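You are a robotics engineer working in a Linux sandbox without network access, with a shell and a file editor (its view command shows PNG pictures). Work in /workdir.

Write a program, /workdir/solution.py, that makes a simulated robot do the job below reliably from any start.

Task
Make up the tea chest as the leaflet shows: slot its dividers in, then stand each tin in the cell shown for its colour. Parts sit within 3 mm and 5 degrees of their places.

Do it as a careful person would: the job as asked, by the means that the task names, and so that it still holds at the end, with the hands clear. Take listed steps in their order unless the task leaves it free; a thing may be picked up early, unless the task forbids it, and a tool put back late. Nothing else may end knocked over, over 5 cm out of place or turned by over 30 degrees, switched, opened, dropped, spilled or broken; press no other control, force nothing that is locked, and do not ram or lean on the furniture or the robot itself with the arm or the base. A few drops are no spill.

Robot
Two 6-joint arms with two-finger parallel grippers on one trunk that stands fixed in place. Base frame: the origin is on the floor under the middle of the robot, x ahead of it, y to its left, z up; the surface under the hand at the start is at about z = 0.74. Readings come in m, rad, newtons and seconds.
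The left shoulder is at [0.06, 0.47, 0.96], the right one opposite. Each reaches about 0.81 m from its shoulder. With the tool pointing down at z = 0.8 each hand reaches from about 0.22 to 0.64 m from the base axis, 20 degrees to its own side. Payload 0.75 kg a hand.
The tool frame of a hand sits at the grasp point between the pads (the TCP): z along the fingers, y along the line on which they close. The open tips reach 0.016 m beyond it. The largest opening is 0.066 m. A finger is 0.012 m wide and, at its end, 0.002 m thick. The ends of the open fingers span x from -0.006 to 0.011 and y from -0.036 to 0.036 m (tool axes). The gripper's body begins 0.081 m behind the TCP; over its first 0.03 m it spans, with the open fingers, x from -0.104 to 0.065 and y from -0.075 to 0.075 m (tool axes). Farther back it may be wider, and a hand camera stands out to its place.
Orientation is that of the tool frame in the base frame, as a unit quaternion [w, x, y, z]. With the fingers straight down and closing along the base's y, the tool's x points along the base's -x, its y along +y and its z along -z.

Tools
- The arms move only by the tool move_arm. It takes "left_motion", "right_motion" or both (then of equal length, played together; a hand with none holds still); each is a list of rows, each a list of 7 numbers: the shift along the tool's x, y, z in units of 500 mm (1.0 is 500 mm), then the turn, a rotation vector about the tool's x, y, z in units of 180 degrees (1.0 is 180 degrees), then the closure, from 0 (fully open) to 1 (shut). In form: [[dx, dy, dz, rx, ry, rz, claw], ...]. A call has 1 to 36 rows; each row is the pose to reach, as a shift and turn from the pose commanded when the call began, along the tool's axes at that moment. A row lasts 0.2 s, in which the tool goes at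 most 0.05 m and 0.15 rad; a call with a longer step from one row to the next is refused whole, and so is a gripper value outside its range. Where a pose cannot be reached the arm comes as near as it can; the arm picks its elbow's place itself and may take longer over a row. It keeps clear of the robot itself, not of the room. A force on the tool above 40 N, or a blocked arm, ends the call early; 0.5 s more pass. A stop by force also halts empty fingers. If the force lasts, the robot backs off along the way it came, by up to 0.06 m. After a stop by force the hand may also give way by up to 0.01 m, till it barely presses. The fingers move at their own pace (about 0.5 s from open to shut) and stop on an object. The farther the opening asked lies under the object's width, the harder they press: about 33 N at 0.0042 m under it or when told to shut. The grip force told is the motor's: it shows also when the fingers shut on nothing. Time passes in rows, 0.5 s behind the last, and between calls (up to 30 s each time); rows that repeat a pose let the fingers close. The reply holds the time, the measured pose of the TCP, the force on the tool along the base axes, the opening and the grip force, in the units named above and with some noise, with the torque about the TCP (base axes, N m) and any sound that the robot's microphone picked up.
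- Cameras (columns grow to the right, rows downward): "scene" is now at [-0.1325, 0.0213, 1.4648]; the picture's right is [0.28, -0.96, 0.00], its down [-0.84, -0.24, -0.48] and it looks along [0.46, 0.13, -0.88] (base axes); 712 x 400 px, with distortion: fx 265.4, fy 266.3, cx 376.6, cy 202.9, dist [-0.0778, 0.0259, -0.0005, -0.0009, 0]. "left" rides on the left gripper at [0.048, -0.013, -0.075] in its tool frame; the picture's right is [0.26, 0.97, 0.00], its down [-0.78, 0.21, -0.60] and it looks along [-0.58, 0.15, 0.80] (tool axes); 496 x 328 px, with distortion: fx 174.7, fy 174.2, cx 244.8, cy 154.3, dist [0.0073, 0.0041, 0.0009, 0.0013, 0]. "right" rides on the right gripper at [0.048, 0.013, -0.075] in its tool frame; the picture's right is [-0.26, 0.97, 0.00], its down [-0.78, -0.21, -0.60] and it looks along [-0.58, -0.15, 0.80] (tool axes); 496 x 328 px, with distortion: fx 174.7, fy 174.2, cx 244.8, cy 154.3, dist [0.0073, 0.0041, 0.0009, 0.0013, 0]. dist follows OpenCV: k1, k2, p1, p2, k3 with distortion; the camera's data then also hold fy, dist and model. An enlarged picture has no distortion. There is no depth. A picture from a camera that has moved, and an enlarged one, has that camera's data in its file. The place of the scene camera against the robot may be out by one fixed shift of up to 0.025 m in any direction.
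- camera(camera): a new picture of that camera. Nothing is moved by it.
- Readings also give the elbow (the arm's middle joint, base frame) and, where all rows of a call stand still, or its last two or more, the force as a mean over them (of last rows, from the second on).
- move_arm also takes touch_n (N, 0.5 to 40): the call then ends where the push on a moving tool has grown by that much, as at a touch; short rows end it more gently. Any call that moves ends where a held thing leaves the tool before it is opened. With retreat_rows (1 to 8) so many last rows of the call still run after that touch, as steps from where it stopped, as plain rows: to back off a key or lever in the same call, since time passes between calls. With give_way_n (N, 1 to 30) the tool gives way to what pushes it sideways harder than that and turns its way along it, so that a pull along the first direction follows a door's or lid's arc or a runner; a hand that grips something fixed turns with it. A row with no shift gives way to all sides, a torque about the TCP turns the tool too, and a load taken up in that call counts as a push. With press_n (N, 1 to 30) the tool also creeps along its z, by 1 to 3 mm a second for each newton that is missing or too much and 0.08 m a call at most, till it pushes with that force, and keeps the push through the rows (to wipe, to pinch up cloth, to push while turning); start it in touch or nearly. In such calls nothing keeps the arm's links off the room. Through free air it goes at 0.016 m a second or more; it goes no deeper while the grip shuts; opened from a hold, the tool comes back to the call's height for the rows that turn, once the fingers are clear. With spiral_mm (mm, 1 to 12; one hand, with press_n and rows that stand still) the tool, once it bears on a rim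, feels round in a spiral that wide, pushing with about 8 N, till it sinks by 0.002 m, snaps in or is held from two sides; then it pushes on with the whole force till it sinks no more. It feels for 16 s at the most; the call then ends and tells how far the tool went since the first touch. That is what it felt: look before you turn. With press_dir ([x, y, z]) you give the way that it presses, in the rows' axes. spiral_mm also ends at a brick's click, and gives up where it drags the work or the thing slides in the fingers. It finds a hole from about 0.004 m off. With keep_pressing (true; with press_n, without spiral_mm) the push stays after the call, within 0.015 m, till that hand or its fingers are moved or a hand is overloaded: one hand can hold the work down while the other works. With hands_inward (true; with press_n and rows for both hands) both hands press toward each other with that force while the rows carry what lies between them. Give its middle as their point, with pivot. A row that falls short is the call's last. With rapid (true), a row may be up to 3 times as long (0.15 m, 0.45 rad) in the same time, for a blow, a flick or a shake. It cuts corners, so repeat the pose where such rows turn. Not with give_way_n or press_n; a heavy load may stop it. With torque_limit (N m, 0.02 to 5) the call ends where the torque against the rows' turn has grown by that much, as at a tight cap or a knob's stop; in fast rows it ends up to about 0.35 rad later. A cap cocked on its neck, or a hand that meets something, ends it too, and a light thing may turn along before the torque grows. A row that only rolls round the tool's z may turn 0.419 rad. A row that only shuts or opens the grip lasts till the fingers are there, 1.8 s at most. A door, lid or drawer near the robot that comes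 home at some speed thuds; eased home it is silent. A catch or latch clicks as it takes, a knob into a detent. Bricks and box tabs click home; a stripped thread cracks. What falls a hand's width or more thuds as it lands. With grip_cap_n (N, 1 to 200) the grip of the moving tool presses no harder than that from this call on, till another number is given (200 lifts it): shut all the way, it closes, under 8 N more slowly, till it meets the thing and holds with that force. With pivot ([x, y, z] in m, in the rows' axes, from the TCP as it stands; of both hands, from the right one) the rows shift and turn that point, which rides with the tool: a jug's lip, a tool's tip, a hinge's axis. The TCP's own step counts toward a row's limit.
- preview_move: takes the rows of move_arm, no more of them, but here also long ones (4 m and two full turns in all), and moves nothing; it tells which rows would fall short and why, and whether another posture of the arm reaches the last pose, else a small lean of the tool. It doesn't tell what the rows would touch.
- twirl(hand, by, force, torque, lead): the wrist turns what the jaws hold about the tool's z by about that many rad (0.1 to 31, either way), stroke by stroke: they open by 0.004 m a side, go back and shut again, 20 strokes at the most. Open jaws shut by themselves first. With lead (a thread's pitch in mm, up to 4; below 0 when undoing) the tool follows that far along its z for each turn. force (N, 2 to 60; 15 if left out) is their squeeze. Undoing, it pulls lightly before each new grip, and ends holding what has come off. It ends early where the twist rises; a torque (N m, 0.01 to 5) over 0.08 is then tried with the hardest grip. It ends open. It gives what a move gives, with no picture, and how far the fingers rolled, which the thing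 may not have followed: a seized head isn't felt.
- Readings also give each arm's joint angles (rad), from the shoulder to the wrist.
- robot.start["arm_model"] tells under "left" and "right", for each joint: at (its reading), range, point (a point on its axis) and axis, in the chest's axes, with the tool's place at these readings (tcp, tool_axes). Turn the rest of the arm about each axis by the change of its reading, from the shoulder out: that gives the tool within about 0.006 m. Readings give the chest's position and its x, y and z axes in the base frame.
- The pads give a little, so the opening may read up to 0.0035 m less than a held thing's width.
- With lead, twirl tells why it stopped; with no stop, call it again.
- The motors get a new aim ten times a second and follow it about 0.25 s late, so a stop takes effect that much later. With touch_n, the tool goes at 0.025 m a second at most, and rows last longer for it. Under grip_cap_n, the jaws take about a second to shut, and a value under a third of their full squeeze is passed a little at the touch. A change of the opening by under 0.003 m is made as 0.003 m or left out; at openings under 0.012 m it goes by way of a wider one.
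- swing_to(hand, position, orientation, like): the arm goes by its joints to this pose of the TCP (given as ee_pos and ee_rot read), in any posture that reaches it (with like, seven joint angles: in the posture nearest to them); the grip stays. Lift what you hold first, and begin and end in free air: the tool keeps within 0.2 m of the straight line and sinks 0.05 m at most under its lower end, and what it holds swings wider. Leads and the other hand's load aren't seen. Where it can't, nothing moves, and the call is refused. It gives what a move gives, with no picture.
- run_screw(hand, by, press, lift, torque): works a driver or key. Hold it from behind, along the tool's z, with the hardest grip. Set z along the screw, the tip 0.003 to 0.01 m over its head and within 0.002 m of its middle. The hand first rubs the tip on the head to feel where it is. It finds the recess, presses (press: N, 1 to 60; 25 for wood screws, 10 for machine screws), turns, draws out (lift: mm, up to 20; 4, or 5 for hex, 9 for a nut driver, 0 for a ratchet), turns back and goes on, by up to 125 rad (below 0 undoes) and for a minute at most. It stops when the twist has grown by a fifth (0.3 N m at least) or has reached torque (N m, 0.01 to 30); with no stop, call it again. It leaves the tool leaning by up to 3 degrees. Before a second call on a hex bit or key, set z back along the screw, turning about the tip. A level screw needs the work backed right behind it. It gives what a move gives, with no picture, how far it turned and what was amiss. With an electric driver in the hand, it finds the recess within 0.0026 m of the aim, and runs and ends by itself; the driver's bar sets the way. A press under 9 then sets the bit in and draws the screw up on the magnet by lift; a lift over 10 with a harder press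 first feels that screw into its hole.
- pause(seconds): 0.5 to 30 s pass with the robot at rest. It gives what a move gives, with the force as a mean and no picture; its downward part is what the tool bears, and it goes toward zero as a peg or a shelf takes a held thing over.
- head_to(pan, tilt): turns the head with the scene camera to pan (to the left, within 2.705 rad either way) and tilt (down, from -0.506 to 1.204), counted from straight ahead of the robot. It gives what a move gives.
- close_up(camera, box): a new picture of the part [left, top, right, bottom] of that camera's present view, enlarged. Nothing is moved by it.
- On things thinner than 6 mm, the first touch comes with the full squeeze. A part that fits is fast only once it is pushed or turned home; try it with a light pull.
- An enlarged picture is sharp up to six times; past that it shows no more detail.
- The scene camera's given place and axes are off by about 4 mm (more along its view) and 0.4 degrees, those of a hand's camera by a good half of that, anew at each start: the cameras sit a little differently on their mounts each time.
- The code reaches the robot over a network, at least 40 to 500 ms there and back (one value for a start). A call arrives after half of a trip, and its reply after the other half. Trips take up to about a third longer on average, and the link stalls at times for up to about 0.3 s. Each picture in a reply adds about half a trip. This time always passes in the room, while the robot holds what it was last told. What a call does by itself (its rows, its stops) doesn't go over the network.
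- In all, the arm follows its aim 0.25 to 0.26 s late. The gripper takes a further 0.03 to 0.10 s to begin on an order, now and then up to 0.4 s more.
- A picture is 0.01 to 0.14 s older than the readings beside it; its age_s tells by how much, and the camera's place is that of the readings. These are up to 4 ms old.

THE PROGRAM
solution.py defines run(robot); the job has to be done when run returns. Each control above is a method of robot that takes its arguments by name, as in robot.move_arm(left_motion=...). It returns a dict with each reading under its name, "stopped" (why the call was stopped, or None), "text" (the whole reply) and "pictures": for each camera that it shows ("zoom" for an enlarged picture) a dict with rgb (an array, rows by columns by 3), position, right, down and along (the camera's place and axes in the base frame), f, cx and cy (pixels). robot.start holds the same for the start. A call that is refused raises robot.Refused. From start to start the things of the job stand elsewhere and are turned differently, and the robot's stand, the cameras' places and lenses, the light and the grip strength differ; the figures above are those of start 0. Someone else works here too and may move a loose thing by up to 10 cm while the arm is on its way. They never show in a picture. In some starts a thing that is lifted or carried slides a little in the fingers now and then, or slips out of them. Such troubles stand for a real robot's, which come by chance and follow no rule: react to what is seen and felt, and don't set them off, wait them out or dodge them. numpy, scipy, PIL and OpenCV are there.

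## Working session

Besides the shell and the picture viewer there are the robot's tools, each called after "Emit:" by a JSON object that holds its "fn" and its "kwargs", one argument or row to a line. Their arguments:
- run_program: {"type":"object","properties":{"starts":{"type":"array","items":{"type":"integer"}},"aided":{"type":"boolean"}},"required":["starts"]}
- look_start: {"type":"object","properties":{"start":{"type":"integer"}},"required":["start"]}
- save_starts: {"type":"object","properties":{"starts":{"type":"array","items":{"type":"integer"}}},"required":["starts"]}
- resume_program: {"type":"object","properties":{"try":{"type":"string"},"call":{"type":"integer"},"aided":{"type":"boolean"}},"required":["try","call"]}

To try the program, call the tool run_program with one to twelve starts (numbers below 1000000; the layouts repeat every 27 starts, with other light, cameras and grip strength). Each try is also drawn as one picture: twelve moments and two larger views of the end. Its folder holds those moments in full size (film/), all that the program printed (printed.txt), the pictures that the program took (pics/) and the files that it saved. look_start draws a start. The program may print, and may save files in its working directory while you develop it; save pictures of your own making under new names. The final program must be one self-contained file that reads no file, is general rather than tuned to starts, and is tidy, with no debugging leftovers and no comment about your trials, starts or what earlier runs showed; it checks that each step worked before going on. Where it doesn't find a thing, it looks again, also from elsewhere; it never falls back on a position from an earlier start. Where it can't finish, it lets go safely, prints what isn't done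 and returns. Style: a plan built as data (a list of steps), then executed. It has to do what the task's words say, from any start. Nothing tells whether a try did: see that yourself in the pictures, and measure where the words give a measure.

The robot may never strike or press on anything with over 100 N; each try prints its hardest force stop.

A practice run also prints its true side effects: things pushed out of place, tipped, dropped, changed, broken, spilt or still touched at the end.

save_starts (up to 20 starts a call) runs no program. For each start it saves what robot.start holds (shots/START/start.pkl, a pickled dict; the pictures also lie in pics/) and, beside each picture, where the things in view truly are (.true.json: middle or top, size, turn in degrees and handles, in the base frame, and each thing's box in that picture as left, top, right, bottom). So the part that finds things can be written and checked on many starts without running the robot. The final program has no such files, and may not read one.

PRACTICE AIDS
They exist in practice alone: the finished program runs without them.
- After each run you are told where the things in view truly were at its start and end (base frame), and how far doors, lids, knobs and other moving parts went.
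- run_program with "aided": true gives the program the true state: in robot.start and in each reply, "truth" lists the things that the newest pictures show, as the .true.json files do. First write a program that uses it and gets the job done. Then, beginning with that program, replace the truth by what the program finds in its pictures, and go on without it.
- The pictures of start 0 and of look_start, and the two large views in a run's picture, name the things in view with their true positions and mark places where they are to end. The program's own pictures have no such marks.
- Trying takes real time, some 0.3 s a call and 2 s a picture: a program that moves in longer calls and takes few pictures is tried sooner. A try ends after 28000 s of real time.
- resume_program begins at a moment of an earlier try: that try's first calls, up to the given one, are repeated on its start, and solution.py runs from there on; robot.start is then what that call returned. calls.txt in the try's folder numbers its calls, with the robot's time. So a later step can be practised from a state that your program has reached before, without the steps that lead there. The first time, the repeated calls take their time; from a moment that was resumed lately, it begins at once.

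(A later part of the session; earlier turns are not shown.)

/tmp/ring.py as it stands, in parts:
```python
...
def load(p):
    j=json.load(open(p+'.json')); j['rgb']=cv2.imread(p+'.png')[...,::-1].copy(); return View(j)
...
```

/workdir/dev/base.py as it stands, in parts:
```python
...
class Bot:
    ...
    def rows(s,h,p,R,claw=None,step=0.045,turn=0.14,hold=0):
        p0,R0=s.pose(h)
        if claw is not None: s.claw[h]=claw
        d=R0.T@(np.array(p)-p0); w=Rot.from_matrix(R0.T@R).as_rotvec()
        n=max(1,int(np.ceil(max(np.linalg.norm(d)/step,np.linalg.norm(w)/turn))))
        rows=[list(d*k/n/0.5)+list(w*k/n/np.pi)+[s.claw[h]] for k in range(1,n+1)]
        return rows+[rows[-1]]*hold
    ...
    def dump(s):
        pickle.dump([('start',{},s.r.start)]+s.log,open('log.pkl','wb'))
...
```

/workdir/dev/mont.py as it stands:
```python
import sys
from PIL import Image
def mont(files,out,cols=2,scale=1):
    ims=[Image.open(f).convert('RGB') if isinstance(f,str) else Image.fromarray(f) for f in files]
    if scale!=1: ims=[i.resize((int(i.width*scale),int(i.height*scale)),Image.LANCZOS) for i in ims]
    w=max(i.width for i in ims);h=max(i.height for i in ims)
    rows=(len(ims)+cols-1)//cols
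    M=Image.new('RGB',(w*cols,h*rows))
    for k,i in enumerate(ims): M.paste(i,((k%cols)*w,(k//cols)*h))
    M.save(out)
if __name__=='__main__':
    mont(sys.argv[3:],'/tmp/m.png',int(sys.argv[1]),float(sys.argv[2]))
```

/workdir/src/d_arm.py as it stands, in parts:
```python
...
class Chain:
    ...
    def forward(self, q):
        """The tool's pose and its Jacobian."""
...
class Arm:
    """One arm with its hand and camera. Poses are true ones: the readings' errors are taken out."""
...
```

```bash
cd /workdir && grep -B9 -A1 "TROUBLE" runs/024_start11/trace.txt | cut -c1-190;  grep -A12 "TROUBLE" runs/024_start11/trace.txt | grep -E "yellow"; grep -B7 "TROUBLE" runs/024_start1/trace.txt | cut -c1-190; grep -m1 -B9 "TROUBLE" runs/024_start3/trace.txt | cut -c1-190; grep -m1 -B9 "TROUBLE" runs/024_start7/trace.txt | cut -c1-190
```

```text
[232 385s]   fit128 short v1 sc 0.66 n 61 d [ 0.03 -0.49  0.26] [-0.2   0.04 -0.11] sd [1.39 0.48 1.43 0.53 0.95 0.37]
[232 385s] PUT_IN yellow tin
[232 385s] TAKE yellow tin right cost 5.3 lean 29 grip [ 0.  0. 52.]
[233 393s]     l n34 free err [ 1.3  -3.35  3.14] [ 0.34 -0.53 -0.25] dq [19.4 -6.4 -6.1 -2.1  1.7 14.9] z 343.1 op 65.9
[235 401s]     r n37 free err [-1.18 -1.2  -5.45] [-0.48  0.71 -0.22] dq [-0.1  9.9 -5.8 -0.4 11.   3.3] z 120.4 op 65.9
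[236 401s]   fit129 yellow v1 sc 0.63 n 133 d [ 5.5  -0.64 -2.15] [-0.05 -0.02 -0.  ] sd [0.44 0.26 0.44 0.23 0.25 0.3 ]
[237 403s]     r n5 free err [-1.34  1.73 -0.63] [0.11 0.11 0.06] dq [ 2.8  1.  -0.1  2.  -0.5  1.5] z 81.4 op 65.9
[238 405s]     r n3 free err [-2.57  0.9  -3.23] [0.02 0.19 0.24] dq [  2.5  -2.6  15.4   3.1 -10.5  -1.8] z 64.8 op 65.9
[239 406s]     r n2 free err [-2.89 -1.46 -5.07] [-0.75  0.63 -0.05] dq [ 2.3  4.   4.1 -5.3  9.   4. ] z 57.0 op 65.9
[239 406s] TROUBLE the fingers did not get round the yellow tin
[239 406s] RECOVER
[239 406s] TROUBLE the fingers did not get round the yellow tin
[242 415s]    truth yellow tea tin [0.603, -0.059, 0.773] -71.0 0
[93 190s]     l n27 free err [-0.99  0.41 -4.05] [ 0.27  0.12 -0.26] dq [ 1.3  3.1  7.6 -0.3 -5.5 -3.1] z 125.7 op 2.6
[95 199s]     r n36 free err [ 1.66 -0.03 -3.14] [-0.44 -0.31 -0.01] dq [ 1.6  6.8 -3.7 -6.3 -8.6 -0.1] z 156.8 op 66.0
[95 199s] OBSERVE left  
[96 199s]   fit39 chest v1 sc 0.79 n 458 d [-0.52 -0.16  1.16] [ 0.01 -0.01  0.05] sd [0.13 0.11 0.2  0.15 0.14 0.06]
[98 199s]   fit40 chest v1 sc 0.87 n 753 d [-0.19  0.78 -1.55] [-0.19  0.15  0.64] sd [0.19 0.06 0.28 0.08 0.06 0.05]
[98 199s]   fit41 chest v1 sc 0.76 n 440 d [-0.14  0.05 -2.79] [-0.12  0.33 -0.08] sd [0.09 0.18 0.12 0.06 0.09 0.05]
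[98 199s]   fit42 short v3 sc 0.29 n 189 d [-1.56 -0.78 -8.18] [-0.34  1.58  0.01] sd [0.27 0.26 0.24 0.36 0.47 0.23]
[98 199s] TROUBLE the first short divider is not where it was expected
[346 673s] TAKE cream tin left cost 5.4 lean 29 grip [ 0.  0. 52.]
[347 680s]     r n25 free err [-1.    0.18  2.97] [-0.57 -0.9   0.25] dq [  2.  -14.5   0.1  -3.1  -3.9  -2.7] z 343.0 op 66.0
[348 686s]     l n24 free err [ 1.29  1.24 -4.34] [0.34 0.41 0.15] dq [-3.7  8.1 -3.7  4.9  4.  -1.5] z 121.6 op 65.5
[349 686s]   fit161 cream v1 sc 0.39 n 132 d [ 0.29 -0.22 -0.91] [-0.1  -0.01 -0.  ] sd [0.41 0.56 0.72 0.27 0.27 0.3 ]
[350 689s]     l n5 free err [0.21 0.25 0.17] [ 0.31  0.11 -0.03] dq [ -0.5   4.1 -10.6  -0.9  12.1   0.4] z 83.5 op 65.5
[351 690s]     l n3 free err [-0.07  0.35 -2.03] [ 0.16 -0.05 -0.1 ] dq [ 0.2  3.1  0.  -1.1 -0.8 -1.5] z 67.3 op 65.5
[352 692s]     l n2 free err [-1.04  1.08 -3.64] [ 0.39  0.03 -0.3 ] dq [ 0.7  3.5  3.4  0.4 -0.1 -5.3] z 59.6 op 65.5
[354 695s]     l n6 cont err [-1.69  2.27 -7.64] [ 0.62  0.71 -0.01] dq [-1.   8.4  5.2  9.   1.5 -3.7] z 68.5 op 44.4
[355 698s]     l n7 free err [-2.08  0.99 -4.98] [0.29 0.55 0.27] dq [ 1.3  0.3 13.7  4.1 -6.1  5.9] z 138.8 op 44.4
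[355 698s] TROUBLE the cream tin's place is out of reach
[380 651s] TAKE red tin right cost 4.5 lean 29 grip [ 0.  0. 52.]
[381 656s]     l n19 free err [-2.67 -0.31  1.04] [ 0.25 -0.57  0.1 ] dq [ -3.5 -15.5   7.1  -0.1  -2.5  -1.7] z 341.1 op 66.1
[383 666s]     r n42 free err [1.2  3.28 3.23] [ 0.32 -0.18 -0.18] dq [  4.   -1.1 -11.4   5.1   7.6   0.6] z 129.1 op 66.1
[384 666s]   fit154 red v1 sc 0.76 n 131 d [ 4.52 -0.72 -1.62] [0.01 0.05 0.  ] sd [0.42 0.27 0.41 0.24 0.26 0.3 ]
[385 668s]     r n6 free err [-1.28  0.53 -0.66] [0.13 0.35 0.27] dq [ -0.6   0.4   0.8  21.4  -6.5 -22.8] z 81.9 op 66.1
[386 669s]     r n3 free err [ 0.76 -0.79  0.18] [-0.01  0.25 -0.36] dq [ -4.   -0.8  -2.2  32.4   0.6 -29.4] z 68.8 op 66.1
[387 671s]     r n3 free err [ 0.17 -0.56 -1.9 ] [ 0.2   0.25 -0.18] dq [ -4.2   5.4   1.4 -25.4  -7.   27.8] z 60.7 op 66.1
[389 674s]     r n6 cont err [1.37 1.78 4.82] [ 0.31 -0.7   0.15] dq [  3.2 -11.4  -2.2  -9.5   5.9   6.3] z 85.1 op 44.5
[390 676s]     r n6 free err [ 1.36 -0.8   4.56] [ 0.22 -0.38 -0.05] dq [ -3.5 -12.5  -1.5   2.9   6.2  -7.5] z 153.2 op 44.5
[390 676s] TROUBLE the red tin's place is out of reach
```

```bash
cd /workdir && cat > /tmp/t.py <<'E'
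import sys,time; sys.path.insert(0,'dev')
from dbg import *
class R: pass
r=R(); r.start=pickle.load(open('shots/1/start.pkl','rb')); arms={s:Arm(r,s) for s in('left','right')}
data={}
for run in sorted(glob.glob('runs/02[04]_*')):
    L,M=pickle.load(open(run+'/log2.pkl','rb'))
    for side in arms:
        ch=arms[side].chain; rows=[]
        for sd,q0,path,aim,q,free,held,l0 in M:
            if sd!=side or not free: continue
            mark=q0; way=np.zeros(6); run_=np.zeros(6)
            for p in path:
                mv=np.abs(p-mark)>.0012; nw=np.where(mv,np.sign(p-mark),way); run_=np.where(nw!=way,0,run_)+np.where(mv,np.abs(p-mark),0); way=nw; mark=np.where(mv,p,mark)
            t,J=ch.forward(q); w=t(ch.wrist)
            Jw=J[2]+np.cross(J[3:].T,w-t.p)[:,2]
            rows.append((way,run_,aim-q,J[2],Jw,held is not None and 'tin' in held,q-path[-1],len(path)))
        data[run[5:],side]=[np.array(c) for c in zip(*rows)]
pickle.dump(data,open('/tmp/lead.pkl','wb'))
for j in (1,2,4):
  print('joint',j+1)
  for k,(way,run_,lead,Jt,Jw,tin,err,n) in data.items():
    ok=run_[:,j]>.01
    if ok.sum()<25: continue
    g=Jt[:,j]
    A=np.c_[np.ones(len(g)),g,way[:,j],way[:,j]*np.abs(g),tin*g][ok]; y=lead[ok,j]*1e3
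    c=np.linalg.lstsq(A,y,rcond=None)[0]; c0=np.linalg.lstsq(A[:,[0,2]],y,rcond=None)[0]
    print(k,ok.sum(),c.round(1),'res %.1f  const-model %.1f  actual %.1f'%((y-A@c).std(),(y-A[:,[0,2]]@c0).std(),np.sqrt((err[ok,j]**2).mean())*1e3),'g',g.min().round(2),g.max().round(2))
E
python /tmp/t.py
```

```text
joint 2
('020_start0', 'left') 87 [ 1.6 40.9 -0.6 27.   2.8] res 2.5  const-model 6.0  actual 7.2 g -0.64 -0.2
('020_start0', 'right') 56 [ 5.9 50.7  5.6 16.2 -1.1] res 4.3  const-model 6.5  actual 7.2 g -0.59 -0.2
('020_start1', 'left') 51 [ 2.5 43.7  5.7 15.5  0. ] res 3.4  const-model 4.3  actual 5.0 g -0.58 -0.2
('020_start3', 'left') 82 [ 8.  57.6 -2.2 32.4  0.3] res 3.9  const-model 5.9  actual 6.1 g -0.68 -0.2
('020_start3', 'right') 30 [ 1.2 41.2  7.7  9.7  1.5] res 2.5  const-model 5.2  actual 6.1 g -0.64 -0.21
('020_start4', 'left') 62 [ 1.5 39.9  0.1 28.1 -2.2] res 3.1  const-model 6.0  actual 6.9 g -0.67 -0.2
('020_start4', 'right') 46 [ 6.3 49.8 -4.2 33.6  5.6] res 2.9  const-model 7.1  actual 6.9 g -0.67 -0.2
('024_start1', 'left') 63 [-6.4 26.   6.1 14.3  5.8] res 3.1  const-model 4.0  actual 4.4 g -0.62 -0.2
('024_start1', 'right') 69 [ 3.6 48.2  1.5 23.4  1.4] res 2.6  const-model 6.5  actual 6.0 g -0.6 -0.2
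('024_start11', 'left') 48 [ 9.4 56.4 -0.7 27.4  6.1] res 3.2  const-model 5.4  actual 6.1 g -0.64 -0.2
('024_start11', 'right') 80 [-0.6 36.7  4.5 14.6 -2.5] res 3.5  const-model 5.6  actual 6.0 g -0.68 -0.2
('024_start3', 'left') 57 [ 2.2 46.3  3.7 18.5 -1. ] res 3.1  const-model 5.2  actual 5.0 g -0.68 -0.2
('024_start3', 'right') 37 [ 5.6 46.7  0.7 23.4  3. ] res 2.5  const-model 5.4  actual 5.8 g -0.64 -0.21
('024_start7', 'left') 55 [ 1.  44.4  2.2 22.8  4.7] res 3.2  const-model 5.7  actual 6.0 g -0.7 -0.2
('024_start7', 'right') 66 [ 4.5 47.5  2.4 20.7  5.6] res 3.0  const-model 5.6  actual 5.8 g -0.64 -0.2
joint 3
('020_start0', 'left') 83 [-6.2 20.1  9.6  0.5 -0.2] res 5.2  const-model 5.2  actual 5.6 g -0.37 -0.2
('020_start0', 'right') 50 [ -5.3  24.7  11.8  -2.7 -12. ] res 4.6  const-model 4.9  actual 5.8 g -0.37 -0.21
('020_start1', 'left') 52 [ 0.7 44.7 -1.5 45.7  0. ] res 5.7  const-model 5.7  actual 6.9 g -0.36 -0.21
('020_start3', 'left') 75 [ -7.2  11.1  -2.8  39.8 -13.6] res 7.0  const-model 7.4  actual 8.3 g -0.39 -0.18
('020_start3', 'right') 25 [-16.3 -18.6  -7.4  54.9   4.9] res 3.6  const-model 4.3  actual 4.9 g -0.39 -0.23
('020_start4', 'left') 58 [ 3.8 52.8  3.8 20.6  6.3] res 6.0  const-model 6.6  actual 7.0 g -0.39 -0.16
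('020_start4', 'right') 39 [ -9.    8.   14.3 -18.1  -7.9] res 5.7  const-model 5.9  actual 6.6 g -0.39 -0.1
('024_start1', 'left') 55 [ 1.6 38.4  1.2 31.8 -8.9] res 5.5  const-model 5.7  actual 6.9 g -0.38 -0.21
('024_start1', 'right') 62 [-5.5 10.8  6.9  5.8  5.1] res 3.7  const-model 3.8  actual 4.8 g -0.36 -0.16
('024_start11', 'left') 39 [ -8.6   4.1  15.6 -22.3 -22.7] res 5.8  const-model 6.2  actual 7.2 g -0.38 -0.24
('024_start11', 'right') 68 [-1.7 27.8  4.9 14.9 14.4] res 6.6  const-model 7.2  actual 7.3 g -0.39 -0.18
('024_start3', 'left') 57 [-7.5  5.9  5.4 14.2  9.8] res 4.9  const-model 5.2  actual 6.0 g -0.4 -0.18
('024_start3', 'right') 36 [-5.9 17.9  1.2 29.6  3.9] res 5.5  const-model 5.6  actual 6.7 g -0.37 -0.23
('024_start7', 'left') 46 [ -9.7   0.3  10.7  -6.7 -12.7] res 5.7  const-model 5.9  actual 6.6 g -0.42 -0.2
('024_start7', 'right') 54 [-4.9 13.3 14.1 -9.7 -3.2] res 4.2  const-model 4.2  actual 4.9 g -0.38 -0.23
joint 5
('020_start0', 'left') 111 [  1.8  45.6   4.4 -33.1   5.9] res 4.8  const-model 4.9  actual 5.4 g -0.1 0.0
('020_start0', 'right') 58 [  0.4 -15.1   2.6  19.6  85.7] res 4.2  const-model 4.5  actual 5.4 g -0.1 0.0
('020_start1', 'left') 62 [  1.4  52.    2.6 -17.3   0. ] res 4.2  const-model 4.3  actual 5.2 g -0.1 0.04
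('020_start3', 'left') 96 [-0.2 44.1  2.7 12.7 33.5] res 4.9  const-model 5.2  actual 5.9 g -0.1 0.04
('020_start3', 'right') 33 [ 1.6 31.3  0.2 60.  18.3] res 3.5  const-model 4.0  actual 4.5 g -0.11 -0.01
('020_start4', 'left') 76 [ 0.6  9.3  2.9 11.5 -7.8] res 5.0  const-model 5.1  actual 6.2 g -0.1 0.0
('020_start4', 'right') 49 [ -0.5  27.4   5.4 -43.   29.2] res 4.4  const-model 5.0  actual 5.9 g -0.1 0.06
('024_start1', 'left') 65 [-1.3 -8.8  1.9 27.8 56. ] res 4.7  const-model 5.0  actual 5.4 g -0.1 0.02
('024_start1', 'right') 77 [ 0.2 28.8  3.2 -4.6 18.7] res 4.0  const-model 4.1  actual 5.2 g -0.1 0.06
('024_start11', 'left') 47 [ -1.1  51.    2.2 -13.7  41.4] res 5.1  const-model 5.5  actual 5.6 g -0.1 0.01
('024_start11', 'right') 87 [-0.5  5.4  2.   1.  -0.8] res 4.7  const-model 4.8  actual 5.6 g -0.1 0.05
('024_start3', 'left') 69 [  0.2  51.4   3.3   9.2 -31.2] res 4.1  const-model 4.4  actual 5.2 g -0.1 0.02
('024_start3', 'right') 40 [ 1.3 17.6  1.5 42.6 34.8] res 5.1  const-model 5.4  actual 6.0 g -0.11 0.04
('024_start7', 'left') 57 [  1.2  42.4   2.4 -12.8  43.5] res 5.0  const-model 5.6  actual 6.1 g -0.12 0.01
('024_start7', 'right') 71 [-0.5 49.8  3.4 -2.2  1.9] res 4.2  const-model 4.6  actual 5.2 g -0.1 0.04
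```

```bash
cd /workdir && wc -l src/*.py dev/*.py && cat build.sh
```

```text
   115 src/a_head.py
   206 src/b_shapes.py
   224 src/c_vision.py
   209 src/d_arm.py
   112 src/e_survey.py
   140 src/f_plan.py
   523 src/g_job.py
    46 dev/base.py
    41 dev/dbg.py
    16 dev/e1.py
    20 dev/e2.py
    25 dev/e3.py
    38 dev/e4.py
    32 dev/e5.py
    15 dev/e6.py
     5 dev/ed.py
    59 dev/fingerfit.py
    91 dev/fit0.py
    28 dev/kin.py
    12 dev/mont.py
    39 dev/pl.py
    20 dev/sv.py
    27 dev/t1.py
    48 dev/t2.py
    18 dev/t3.py
    84 dev/trace.py
  2193 total
#!/bin/sh
# build.sh [extra files]: concatenates src/*.py (and dev overrides) into solution.py
cd /workdir
python - "$@" <<'P'
import glob,sys
parts=[open(f).read().strip('\n') for f in sorted(glob.glob('src/*.py'))+sys.argv[1:]]
open('solution.py','w').write('\n\n\n'.join(parts)+'\n')
P
```

```bash
cd /workdir && cat src/a_head.py src/b_shapes.py
```

```text
"""Make up the tea chest: slot the dividers in, then stand each tin in its cell."""
from collections import namedtuple
from functools import cached_property
from itertools import product

import cv2
import numpy as np
from scipy.ndimage import gaussian_filter1d
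from scipy.optimize import least_squares, linear_sum_assignment
from scipy.spatial import cKDTree
from scipy.spatial.transform import Rotation

MM = 0.001
DEG = np.pi / 180
X, Y, Z = np.eye(3)

# The parts. A part's origin is the middle of its underside; the chest's label faces its -y.
TABLE = 0.74
CHEST_L, CHEST_W, RIM, FLOOR = 0.224, 0.118, 0.0467, 0.0067
WALL, GROOVE_DEPTH, GROOVE_W, PITCH = 0.008, 0.003, 0.0048, 0.053
LONG_L, SHORT_L, BOARD_T, BOARD_H = 0.213, 0.107, 0.004, 0.040
STAND_SLOTS, STAND_FLOOR, STAND_H = (0.054, 0.018, -0.018, -0.054), 0.006, 0.018
TIN_R, LID_RING = 0.023, 0.0198
TIN_SEAM, TIN_BAND, TIN_BRIM, TIN_H = 0.0012, 0.0535, 0.0653, 0.066

# Colours of top faces, as they look beside a table top of neutral grey.
GREY, BAMBOO, WALNUT, SLATE = (1.0, 1.0, 1.0), (1.15, 0.93, 0.64), (0.62, 0.45, 0.34), (0.49, 0.49, 0.53)
GOLD, LIGHT_INK, DARK_INK = (1.2, 0.95, 0.5), (1.5, 1.5, 1.5), (0.4, 0.35, 0.3)
TIN_COLOURS = {
    "black": (0.38, 0.38, 0.38), "blue": (0.50, 0.65, 1.04), "cream": (1.38, 1.31, 1.18),
    "green": (0.56, 0.88, 0.64), "orange": (1.44, 0.84, 0.53), "purple": (0.85, 0.62, 1.05),
    "red": (1.10, 0.54, 0.51), "yellow": (1.35, 1.10, 0.33),
}

# The hand, in its tool frame. Sections through a finger: z, least and most x, least and most y beyond the pad.
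WIDEST = 0.066
PAD = np.array([3.5, 0, 12]) * MM
FINGER = np.array([
    (16, -1.3, 8.4, 0.1, 2.2), (-20, -13.9, 15.8, 3.5, 17.2), (-36, -23, 21, 3, 23), (-43, -28, 27, 3, 24),
    (-49, -30, 29, 3, 24), (-55, -27, 27, 3, 24), (-59, -22, 22, 3, 24), (-72, -22, 22, 3, 24),
]) * MM
HAND_BOXES = np.array([
    (-32, 32, -75, 75, -105, -72), (33, 66, -28, 28, -90, -60),
    (-104, -20, -25, 25, -135, -81), (-35, 35, -35, 35, -230, -105),
]) * MM


class Trouble(Exception):
    """A step did not come off as planned."""


# ---------------------------------------------------------------- geometry

def turn(vector):
    return cv2.Rodrigues(np.array(vector, float))[0]


def turn_vector(matrix):
    return Rotation.from_matrix(matrix).as_rotvec()


def unit(v):
    return v / (np.linalg.norm(v, axis=-1, keepdims=True) + 1e-12)


def wrap(angle, period=2 * np.pi):
    return (angle + period / 2) % period - period / 2


class Pose:
    """A rigid transform; a @ b composes two, a(points) maps points."""

    def __init__(self, p=(0, 0, 0), R=None):
        self.p = np.array(p, float)
        self.R = np.eye(3) if R is None else np.array(R, float)

    def __matmul__(self, other):
        return Pose(self(other.p), self.R @ other.R)

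    def __call__(self, points):
        return np.asarray(points, float) @ self.R.T + self.p

    def inv(self):
        return Pose(-self.p @ self.R, self.R.T)

    def shifted(self, by):
        return Pose(self.p + by, self.R)

    def turned(self, vector, about=None):
        about = self.p if about is None else about
        R = turn(vector)
        return Pose(about + R @ (self.p - about), R @ self.R)

    def towards(self, other, share):
        step = turn_vector(other.R @ self.R.T)
        return Pose(self.p + share * (other.p - self.p), turn(share * step) @ self.R)

    def gap(self, other):
        """Distance and angle to another pose."""
        return np.linalg.norm(other.p - self.p), np.linalg.norm(turn_vector(other.R @ self.R.T))

    @property
    def yaw(self):
        return np.arctan2(self.R[1, 0], self.R[0, 0])


def on_table(x, y, yaw=0.0, height=0.0):
    return Pose((x, y, TABLE + height), turn(Z * yaw))


def hand_axes(heading, lean=0.0):
    """Fingers down, camera looking along heading, tips leaning that way by lean."""
    return turn(Z * heading) @ turn(-Y * lean) @ np.diag([-1.0, 1.0, -1.0])


# ---------------------------------------------------------------- shapes

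# Points a millimetre apart on a shape's edges and printed lines. Ink is a line's colour (zero for an edge);
# bulge tells how far a curved surface may stand out before its outline.
Outline = namedtuple("Outline", "points directions serial ink bulge")


def ring(radius, height, count=8):
    angle = np.arange(count) * 2 * np.pi / count
    return np.c_[radius * np.cos(angle), radius * np.sin(angle), np.full(count, height)]


class Blocks:
    """A part made of boxes, each given as (x0, x1, y0, y1, z0, z1, colour)."""

    def __init__(self, boxes):
        spans = np.sort(np.array([b[:6] for b in boxes]).reshape(-1, 3, 2), axis=2)
        self.lo, self.hi = spans[..., 0], spans[..., 1]
        self.colours = np.array([b[6] for b in boxes])
        self.centre = (self.lo.min(0) + self.hi.max(0)) / 2
        self.radius = np.linalg.norm(self.hi.max(0) - self.centre)
        self.corners = np.array(list(product(*zip(self.lo.min(0), self.hi.max(0)))))
        self.spans = spans

    @cached_property
    def samples(self):
        found = {}
        for span in self.spans:
            for axis in range(3):
                u, v = (axis + 1) % 3, (axis + 2) % 3
                for k in range(int(np.ceil(span[axis, 0] / MM - 0.4)), int(span[axis, 1] / MM + 1000.4) - 1000):
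                    for a in span[u]:
                        for b in span[v]:
                            point = np.zeros(3)
                            point[[axis, u, v]] = (k + 0.5) * MM, a, b
                            found[tuple(np.round(point, 5))] = (*point, axis, k)
        rows = np.array(list(found.values()))
        return Outline(rows[:, :3], np.eye(3)[rows[:, 3].astype(int)], rows[:, 4].astype(int),
                       np.zeros((len(rows), 3)), np.zeros(len(rows)))

    def edges(self, eye):
        return self.samples

    def hit(self, eye, rays):
        """Range, face number and colour of what each ray meets."""
        inverse = 1 / np.where(np.abs(rays) < 1e-9, 1e-9, rays)[:, None]
        a, b = (self.lo - eye) * inverse, (self.hi - eye) * inverse
        near = np.minimum(a, b)
        entry = near.max(2)
        entry = np.where((entry < np.maximum(a, b).min(2)) & (entry > 0), entry, np.inf)
        box, row = entry.argmin(1), np.arange(len(rays))
        axis = near[row, box].argmax(1)
        plane = np.where(rays[row, axis] > 0, self.lo[box, axis], self.hi[box, axis])
        face = np.round(plane * 1e4).astype(int) * 3 + axis
        return entry[row, box], face, self.colours[box] * np.where(axis == 2, 1.0, 0.65)[:, None]

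    def distance(self, points):
        outside = np.maximum(np.maximum(self.lo - points[:, None], points[:, None] - self.hi), 0)
        return np.linalg.norm(outside, axis=2).min(1)


class Tin:
    """A cylinder with a ring printed on its lid and a gold band round it."""

    centre = Z * TIN_H / 2
    radius = np.hypot(TIN_R, TIN_H / 2)
    corners = np.array(list(product((-TIN_R, TIN_R), (-TIN_R, TIN_R), (0, TIN_H))))

    def __init__(self, colour):
        self.colour = np.array(colour)
        self.ink = DARK_INK if colour[1] > 1 else LIGHT_INK

    def edges(self, eye):
        circle, plain = ring(1, 0, 144), (0, 0, 0)
        facing = circle @ eye - TIN_R
        curves = [(circle[facing < 0] if eye[2] > TIN_H else circle, TIN_R, TIN_BRIM, plain),
                  (circle, TIN_R, TIN_SEAM, plain), (circle, LID_RING, TIN_H, self.ink),
                  (circle[facing > 0.4 * facing.max()], TIN_R, TIN_BAND, GOLD)]
        rows = [np.c_[arc * radius + Z * height, np.cross(Z, arc), np.tile([*ink, 0.002], (len(arc), 1))]
                for arc, radius, height, ink in curves]
        spread = np.arccos(min(1.0, TIN_R / (np.hypot(eye[0], eye[1]) + 1e-9)))
        for side in np.arctan2(eye[1], eye[0]) + np.array([-spread, spread]):
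            rows.append([(TIN_R * np.cos(side), TIN_R * np.sin(side), k * MM, *Z, *plain, 0.012) for k in range(3, 64)])
        rows = np.vstack(rows)
        return Outline(rows[:, :3], rows[:, 3:6], np.arange(len(rows)), rows[:, 6:9], rows[:, 9])

    def hit(self, eye, rays):
        a = (rays[:, :2] ** 2).sum(1) + 1e-12
        b = rays[:, :2] @ eye[:2]
        root = b * b - a * (eye[:2] @ eye[:2] - TIN_R ** 2)
        half = np.sqrt(np.maximum(root, 0))
        caps = (np.array([TIN_SEAM, TIN_BRIM]) - eye[2]) / np.where(np.abs(rays[:, 2:]) < 1e-9, 1e-9, rays[:, 2:])
        side, cap = (-b - half) / a, caps.min(1)
        entry = np.maximum(side, cap)
        met = (root > 0) & (entry > 0) & (entry < np.minimum((half - b) / a, caps.max(1)))
        lid = cap > side
        return np.where(met, entry, np.inf), lid.astype(int), self.colour * np.where(lid, 1.0, 0.75)[:, None]

    def distance(self, points):
        out = np.hypot(points[:, 0], points[:, 1]) - TIN_R
        return np.hypot(np.maximum(out, 0), np.maximum(np.abs(points[:, 2] - TIN_H / 2) - TIN_H / 2, 0))


def between(ends, gaps, width):
    """The stretches that are left of -ends..ends once gaps of that width are cut out."""
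    marks = [-ends] + [g + s * width / 2 for g in sorted(gaps) for s in (-1, 1)] + [ends]
    return list(zip(marks[::2], marks[1::2]))


def chest_shape():
    a, b = CHEST_L / 2, CHEST_W / 2
    shell = WALL - GROOVE_DEPTH
    boxes = [(-a, a, -b, b, 0, FLOOR, np.multiply(BAMBOO, 0.88))]
    for s in (-1, 1):
        boxes.append((-a, a, s * b, s * (b - shell), FLOOR, RIM, BAMBOO))
        boxes.append((s * a, s * (a - shell), -b, b, FLOOR, RIM, BAMBOO))
        for x0, x1 in between(a - WALL, (-PITCH, 0, PITCH), GROOVE_W):
            boxes.append((x0, x1, s * (b - shell), s * (b - WALL), FLOOR, RIM, BAMBOO))
        for y0, y1 in between(b - shell, (0,), GROOVE_W):
            boxes.append((s * (a - shell), s * (a - WALL), y0, y1, FLOOR, RIM, BAMBOO))
    return Blocks(boxes)


def divider_shape(length, notches, notched_half, whole_half):
    t = BOARD_T / 2
    boxes = [(-length / 2, length / 2, -t, t, *whole_half, WALNUT)]
    boxes += [(x0, x1, -t, t, *notched_half, WALNUT) for x0, x1 in between(length / 2, notches, GROOVE_W)]
    shape = Blocks(boxes)
    shape.length = length
    return shape


def stand_shape():
    boxes = [(-0.045, 0.045, -0.07, 0.07, 0, STAND_FLOOR, SLATE)]
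    boxes += [(-0.045, 0.045, y0, y1, STAND_FLOOR, STAND_H, SLATE)
              for y0, y1 in between(0.07, STAND_SLOTS, 0.005)]
    return Blocks(boxes)


LOWER, UPPER = (0, BOARD_H / 2), (BOARD_H / 2, BOARD_H)
CHEST, STAND = chest_shape(), stand_shape()
LONG = divider_shape(LONG_L, (-PITCH, 0, PITCH), UPPER, LOWER)
SHORT = divider_shape(SHORT_L, (0,), LOWER, UPPER)
TINS = {name: Tin(colour) for name, colour in TIN_COLOURS.items()}

Body = namedtuple("Body", "shape pose")

# The cells as the leaflet's view from above lists them, and the dividers in their stand.
CELLS = [np.array([x, y, 0]) * PITCH for y in (0.5, -0.5) for x in (-1.5, -0.5, 0.5, 1.5)]
RACKED = [Body(shape, Pose((0, y, STAND_FLOOR))) for shape, y in zip((LONG, SHORT, SHORT, SHORT), STAND_SLOTS)]

# The robot's own base plate, and the leaflet's sheet with the foot behind it.
PLATE = Body(Blocks([(-0.1, 0.182, -0.65, 0.65, 0.80, 0.836, SLATE)]), Pose())
SHEET = Pose(R=turn(X * 60 * DEG))
LEAFLET = Blocks([(-0.212, 0.212, 0.57 * z - 0.003, 0.19, z, z + 0.03, GREY) for z in np.arange(9) * 0.03])


def finger_sections(opening, side):
    return np.array([[(x, side * (opening / 2 + y), z) for x in (x0, x1) for y in (y0, y1)]
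                     for z, x0, x1, y0, y1 in FINGER])


def box_points(box, spacing):
    """A lattice of points on a box's surface."""
    lines = [np.linspace(a, b, int((b - a) / spacing) + 2) for a, b in np.reshape(box, (3, 2))]
    points = np.stack(np.meshgrid(*lines), -1).reshape(-1, 3)
    return points[((points == box[::2]) | (points == box[1::2])).any(1)]


HAND_POINTS = np.vstack([box_points(box, 0.022) for box in HAND_BOXES])


def hand_points(opening):
    points = [HAND_POINTS]
    for side in (-1, 1):
        corners = finger_sections(opening, side)
        rings = np.vstack([np.linspace(corners[0], corners[1], 10), corners[2:]])
        points += [rings.reshape(-1, 3), (rings + rings[:, [2, 3, 0, 1]]).reshape(-1, 3) / 2]
    return np.vstack(points)


def clearance(points, bodies, enough=0.02):
    """How far the points keep from the table and the bodies, up to what is enough."""
    least = min(enough, points[:, 2].min() - TABLE)
    for shape, pose in bodies:
        near = points[np.linalg.norm(points - pose(shape.centre), axis=1) < shape.radius + enough]
        if len(near):
            least = min(least, shape.distance(pose.inv()(near)).min())
    return least


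def cast(eye, rays, bodies):
    """What each ray meets first among the bodies and the table: range, face number, colour."""
    reach = np.where(rays[:, 2] < -1e-3, (TABLE - 0.02 - eye[2]) / np.minimum(rays[:, 2], -1e-3), 9.0)
    face, colour = np.zeros(len(rays), int), np.tile(GREY, (len(rays), 1))
    for number, (shape, pose) in enumerate(bodies, 1):
        offset = pose(shape.centre) - eye
        near = np.flatnonzero(offset @ offset - (rays @ offset) ** 2 < shape.radius ** 2)
        if len(near):
            t, f, c = shape.hit(pose.inv()(eye), rays[near] @ pose.R)
            first = t < reach[near]
            index = near[first]
            reach[index], face[index], colour[index] = t[first], f[first] + number * 100000, c[first]
    return reach, face, colour
```

```bash
cd /workdir && cat src/d_arm.py
```

```text
# ---------------------------------------------------------------- arms

class Chain:
    """The six joints of one arm."""

    def __init__(self, model, trunk):
        self.real = real = [i for i, axis in enumerate(model["axis"]) if np.linalg.norm(axis) > 0.5]
        self.home, self.limits = np.array(model["at"])[real], np.array(model["range"])[real]
        self.points = trunk(np.array(model["point"])[real])
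        self.axes = unit(np.array(model["axis"])[real]) @ trunk.R.T
        self.tool = trunk @ Pose(model["tcp"], Rotation.from_matrix(np.transpose(model["tool_axes"])).as_matrix())
        self.shoulder = self.points[1]
        self.wrist = self.tool.inv()(self.points[4])

    def forward(self, q):
        """The tool's pose and its Jacobian."""
        R, t = np.eye(3), np.zeros(3)
        points, axes = np.empty((6, 3)), np.empty((6, 3))
        for i in range(6):
            points[i], axes[i] = R @ self.points[i] + t, R @ self.axes[i]
            step = turn(axes[i] * (q[i] - self.home[i]))
            R, t = step @ R, step @ (t - points[i]) + points[i]
        tool = Pose(t, R) @ self.tool
        return tool, np.vstack([np.cross(axes, tool.p - points).T, axes.T])

    def inverse(self, goal, near=None):
        """Joint angles for a pose, found from those given or from the start's posture."""
        q = self.guess(goal) if near is None else np.array(near, float)
        for _ in range(25):
            tool, jacobian = self.forward(q)
            miss = np.r_[goal.p - tool.p, turn_vector(goal.R @ tool.R.T)]
            if np.abs(miss).max() < 2e-6:
                break
            step = np.linalg.solve(jacobian.T @ jacobian + 1e-7 * np.eye(6), jacobian.T @ miss)
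            q += step * min(1.0, 0.4 / np.abs(step).max())
        if near is None:
            q[5] = wrap(q[5])
        return q

    def guess(self, goal):
        q = self.home.copy()
        here, there = self.points[4] - self.shoulder, goal(self.wrist) - self.shoulder
        q[0] += wrap(np.arctan2(there[1], there[0]) - np.arctan2(here[1], here[0])) * self.axes[0, 2]
        rest = self.forward(q)[0].R.T @ goal.R
        q[5] += np.arctan2(rest[1, 0] - rest[0, 1], rest[0, 0] + rest[1, 1]) * (self.axes[5] @ self.tool.R[:, 2])
        return q

    def stretch(self, goal):
        return np.linalg.norm(goal(self.wrist) - self.shoulder)


def finger_outline(opening):
    """Points on the fingertips' outline as their own camera sees it, and points just inside them."""
    edge, inner = [], []
    for side in (-1, 1):
        tip, root = finger_sections(opening, side)[:2]
        for a, b, count in ((tip[3], root[3], 14), (tip[0], root[0], 14), (tip[0], tip[2], 3)):
            points = np.linspace(a, b, count + 2)[1:-1]
            edge.append(np.stack([points, points + MM * unit(b - a)], 1))
            inner += [(tip.mean(0) + root.mean(0)) / 2] * count
    return np.vstack(edge), np.array(inner)


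MOUNTS = {"left": Pose((0.0477, -0.0127, -0.0747), turn((-0.54377, -0.41822, 1.26341))),
          "right": Pose((0.0477, 0.0127, -0.0747), turn((-0.44843, -0.58231, 1.75917)))}
REACH = 0.592


class Arm:
    """One arm with its hand and camera. Poses are true ones: the readings' errors are taken out."""

    def __init__(self, robot, side):
        self.robot, self.side = robot, side
        trunk = Pose(robot.start["chest position"], np.transpose(robot.start["chest axes"]))
        self.chain = Chain(robot.start["arm_model"][side], trunk)
        self.rest = Pose(self.chain.shoulder + [0.19, np.copysign(0.08, self.chain.shoulder[1]), 0.12], hand_axes(0))
        self.mount, self.offsets = MOUNTS[side], np.zeros(6)
        self.q, self.aim, self.adrift, self.resting = self.chain.home, self.chain.home, True, False
        self.sag, self.play_width = np.array([[0, -16, -8, 0, 0, 0], [5.5, 12, 8, 3, 1.5, 5]]) * 0.001
        self.claw, self.opening = 0.0, WIDEST
        self.held, self.hold, self.lifted, self.last_view = None, None, None, None

    @property
    def tool(self):
        return self.chain.forward(self.q + self.offsets)[0]

    def read(self, reply):
        quaternion = np.roll(reply[self.side + "_ee_rot"], -1)
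        pose = Pose(reply[self.side + "_ee_pos"], Rotation.from_quat(quaternion).as_matrix())
        self.q = self.chain.inverse(pose, np.array(reply[self.side + "_joint angles"])[self.chain.real])
        self.opening = reply[self.side + "_opening"]

    def look(self, points=None):
        """A picture from the hand's camera; with points, an enlarged one of them."""
        if points is None:
            view = self.last_view = View(self.robot.camera(camera=self.side)["pictures"][self.side])
        else:
            box = self.last_view.box((self.last_view.pose @ (self.tool @ self.mount).inv())(points))
            view = View(self.robot.close_up(camera=self.side, box=box)["pictures"]["zoom"])
        self.q = self.chain.inverse(view.pose @ MOUNTS[self.side].inv(), self.q)
        view.pose = self.tool @ self.mount
        view.blank_fingers(self.tool, self.opening, 0.012)
        return view

    def facing(self, point, heading, slant, distance):
        """The pose in which the camera has a point in clear view, slant counted from straight down."""
        R = hand_axes(heading, slant - 17 * DEG)
        return Pose(point - distance * hand_axes(heading, slant)[:, 2] - R @ self.mount.p, R)

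    def find_mount(self, view):
        """Works out where the camera sits from the outline of its own fingers."""
        edge, inner = (self.tool(points) for points in finger_outline(self.opening))
        pixels = view.project(edge)
        normal = unit(pixels[:, 1] - pixels[:, 0])[:, ::-1] * [-1, 1]
        normal *= np.sign(((pixels[:, 0] - view.project(inner)) * normal).sum(1))[:, None]
        grey, best = view.smooth.mean(2), np.zeros(3)
        lattice = np.stack(np.meshgrid(*[np.arange(-10, 11)] * 3), -1).reshape(-1, 3) * [1, 1, 2] @ view.pose.R.T
        for step, probe, full in ((0.7 * MM, 1.5, 40), (0.12 * MM, 0.8, 120)):
            shifts = best + lattice * step
            pixels = view.project(edge[:, 0] - shifts[:, None])
            rise = view.sample(pixels + probe * normal, grey) - view.sample(pixels - probe * normal, grey)
            best = shifts[np.tanh(rise / full).mean(1).argmax()]
        self.mount = self.mount.shifted(best @ self.tool.R)
        view.pose = self.tool @ self.mount

    def strain(self, goal):
        """How awkward a pose is for the arm; infinite where it is out of reach."""
        stretch = self.chain.stretch(goal)
        if not 0.2 < stretch < REACH:
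            return np.inf
        q = self.chain.inverse(goal)
        spare = np.minimum(q - self.chain.limits[:, 0], self.chain.limits[:, 1] - q)
        if (spare < [0.1, 0.04, 0.1, 0.3, 0.1, 0.3]).any() or q[4] < 0.2:
            return np.inf
        return (max(stretch - 0.5, 0) / 0.06) ** 2 + 0.12 * q[5] ** 2 + 0.5 * q[3] ** 2

    def send(self, aims):
        """Commands the joints through these angles, in as few calls as the rows allow."""
        while aims:
            back, rows = self.chain.forward(self.aim)[0].inv(), []
            for aim in aims[:36]:
                step = back @ self.chain.forward(aim)[0]
                if rows and np.linalg.norm(turn_vector(step.R)) > 2.6:
                    break
                rows.append([*(step.p / 0.5), *(turn_vector(step.R) / np.pi), self.claw])
            reply = self.robot.move_arm(**{self.side + "_motion": np.array(rows).tolist()})
            self.aim, aims, self.resting = aims[len(rows) - 1], aims[len(rows):], False
            self.read(reply)
            if reply["stopped"] or np.abs(self.aim - self.q).max() > 0.15:
                self.aim, self.adrift = self.q, True
                raise Trouble(f"the {self.side} arm was stopped: {reply['stopped']}")

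    def play(self, path, free=True):
        """Takes the joints along a path, each commanded ahead by what its friction holds it back."""
        at, mark, lead, aims = self.q, self.q, self.aim - self.q, []
        way = np.zeros(6)
        for q in path:
            moving = np.abs(q - mark) > 0.0012
            way, mark = np.where(moving, np.sign(q - mark), way), np.where(moving, q, mark)
            edge = self.sag + way * self.play_width
            wanted = np.where(moving & (np.abs(lead - edge) > 0.004), edge, lead)
            if np.abs(wanted - lead).max() > 0.008 and np.abs(q - at).max() < 0.04:
                aims.append(at + wanted)
            at, lead = q, wanted
            aims.append(at + lead)
        self.send(aims)
        if free and not self.adrift:
            surprise = np.abs(way) * (self.aim - self.q - self.sag - way * self.play_width)
            self.sag = self.sag + 0.25 * surprise
            self.play_width = np.maximum(self.play_width + 0.12 * way * surprise, 0)

    def follow(self, *goals, pace=0.012, free=True):
        """Moves the tool in straight lines through the goals."""
        here, q, path = self.tool, self.q + self.offsets, []
        for goal in goals:
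            far, angle = here.gap(goal)
            count = int(max(far / pace, angle / min(4 * pace, 0.1))) + 1
            for k in range(1, count + 1):
                q = self.chain.inverse(here.towards(goal, k / count), q)
                path.append(q - self.offsets)
            here = goal
        self.play(path, free)

    def route(self, start, goal):
        """Poses along the straight line to a goal, the hand turning the way that the wrist can."""
        first, last = self.chain.inverse(start), self.chain.inverse(goal)
        count = int(max(start.gap(goal)[0] / 0.035, np.abs(last - first)[[0, 3, 4, 5]].sum() / 0.11)) + 1
        return [Pose(start.p + share * (goal.p - start.p), self.chain.forward(first + share * (last - first))[0].R)
                for share in np.arange(1, count + 1) / count]

    def travel(self, goal):
        self.follow(*self.route(self.tool, goal), pace=0.04)

    def grip(self, opening):
        self.claw = 1 - opening / WIDEST
        self.send([self.aim] * 2)

    def grips(self, width):
        return max(width - 0.005, 0.0015) < self.opening < width + 0.0015

    def park(self):
        """Takes the arm out of the way; a swing by the joints pins down what is commanded."""
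        if not self.resting and self.aim is not self.chain.home:
            self.travel(self.rest)
        if self.adrift:
            quaternion = np.roll(Rotation.from_matrix(self.rest.R).as_quat(), 1)
            self.aim = self.chain.inverse(self.rest)
            self.read(self.robot.swing_to(hand=self.side, position=self.rest.p.tolist(), orientation=quaternion.tolist()))
        self.adrift, self.resting = False, True
```

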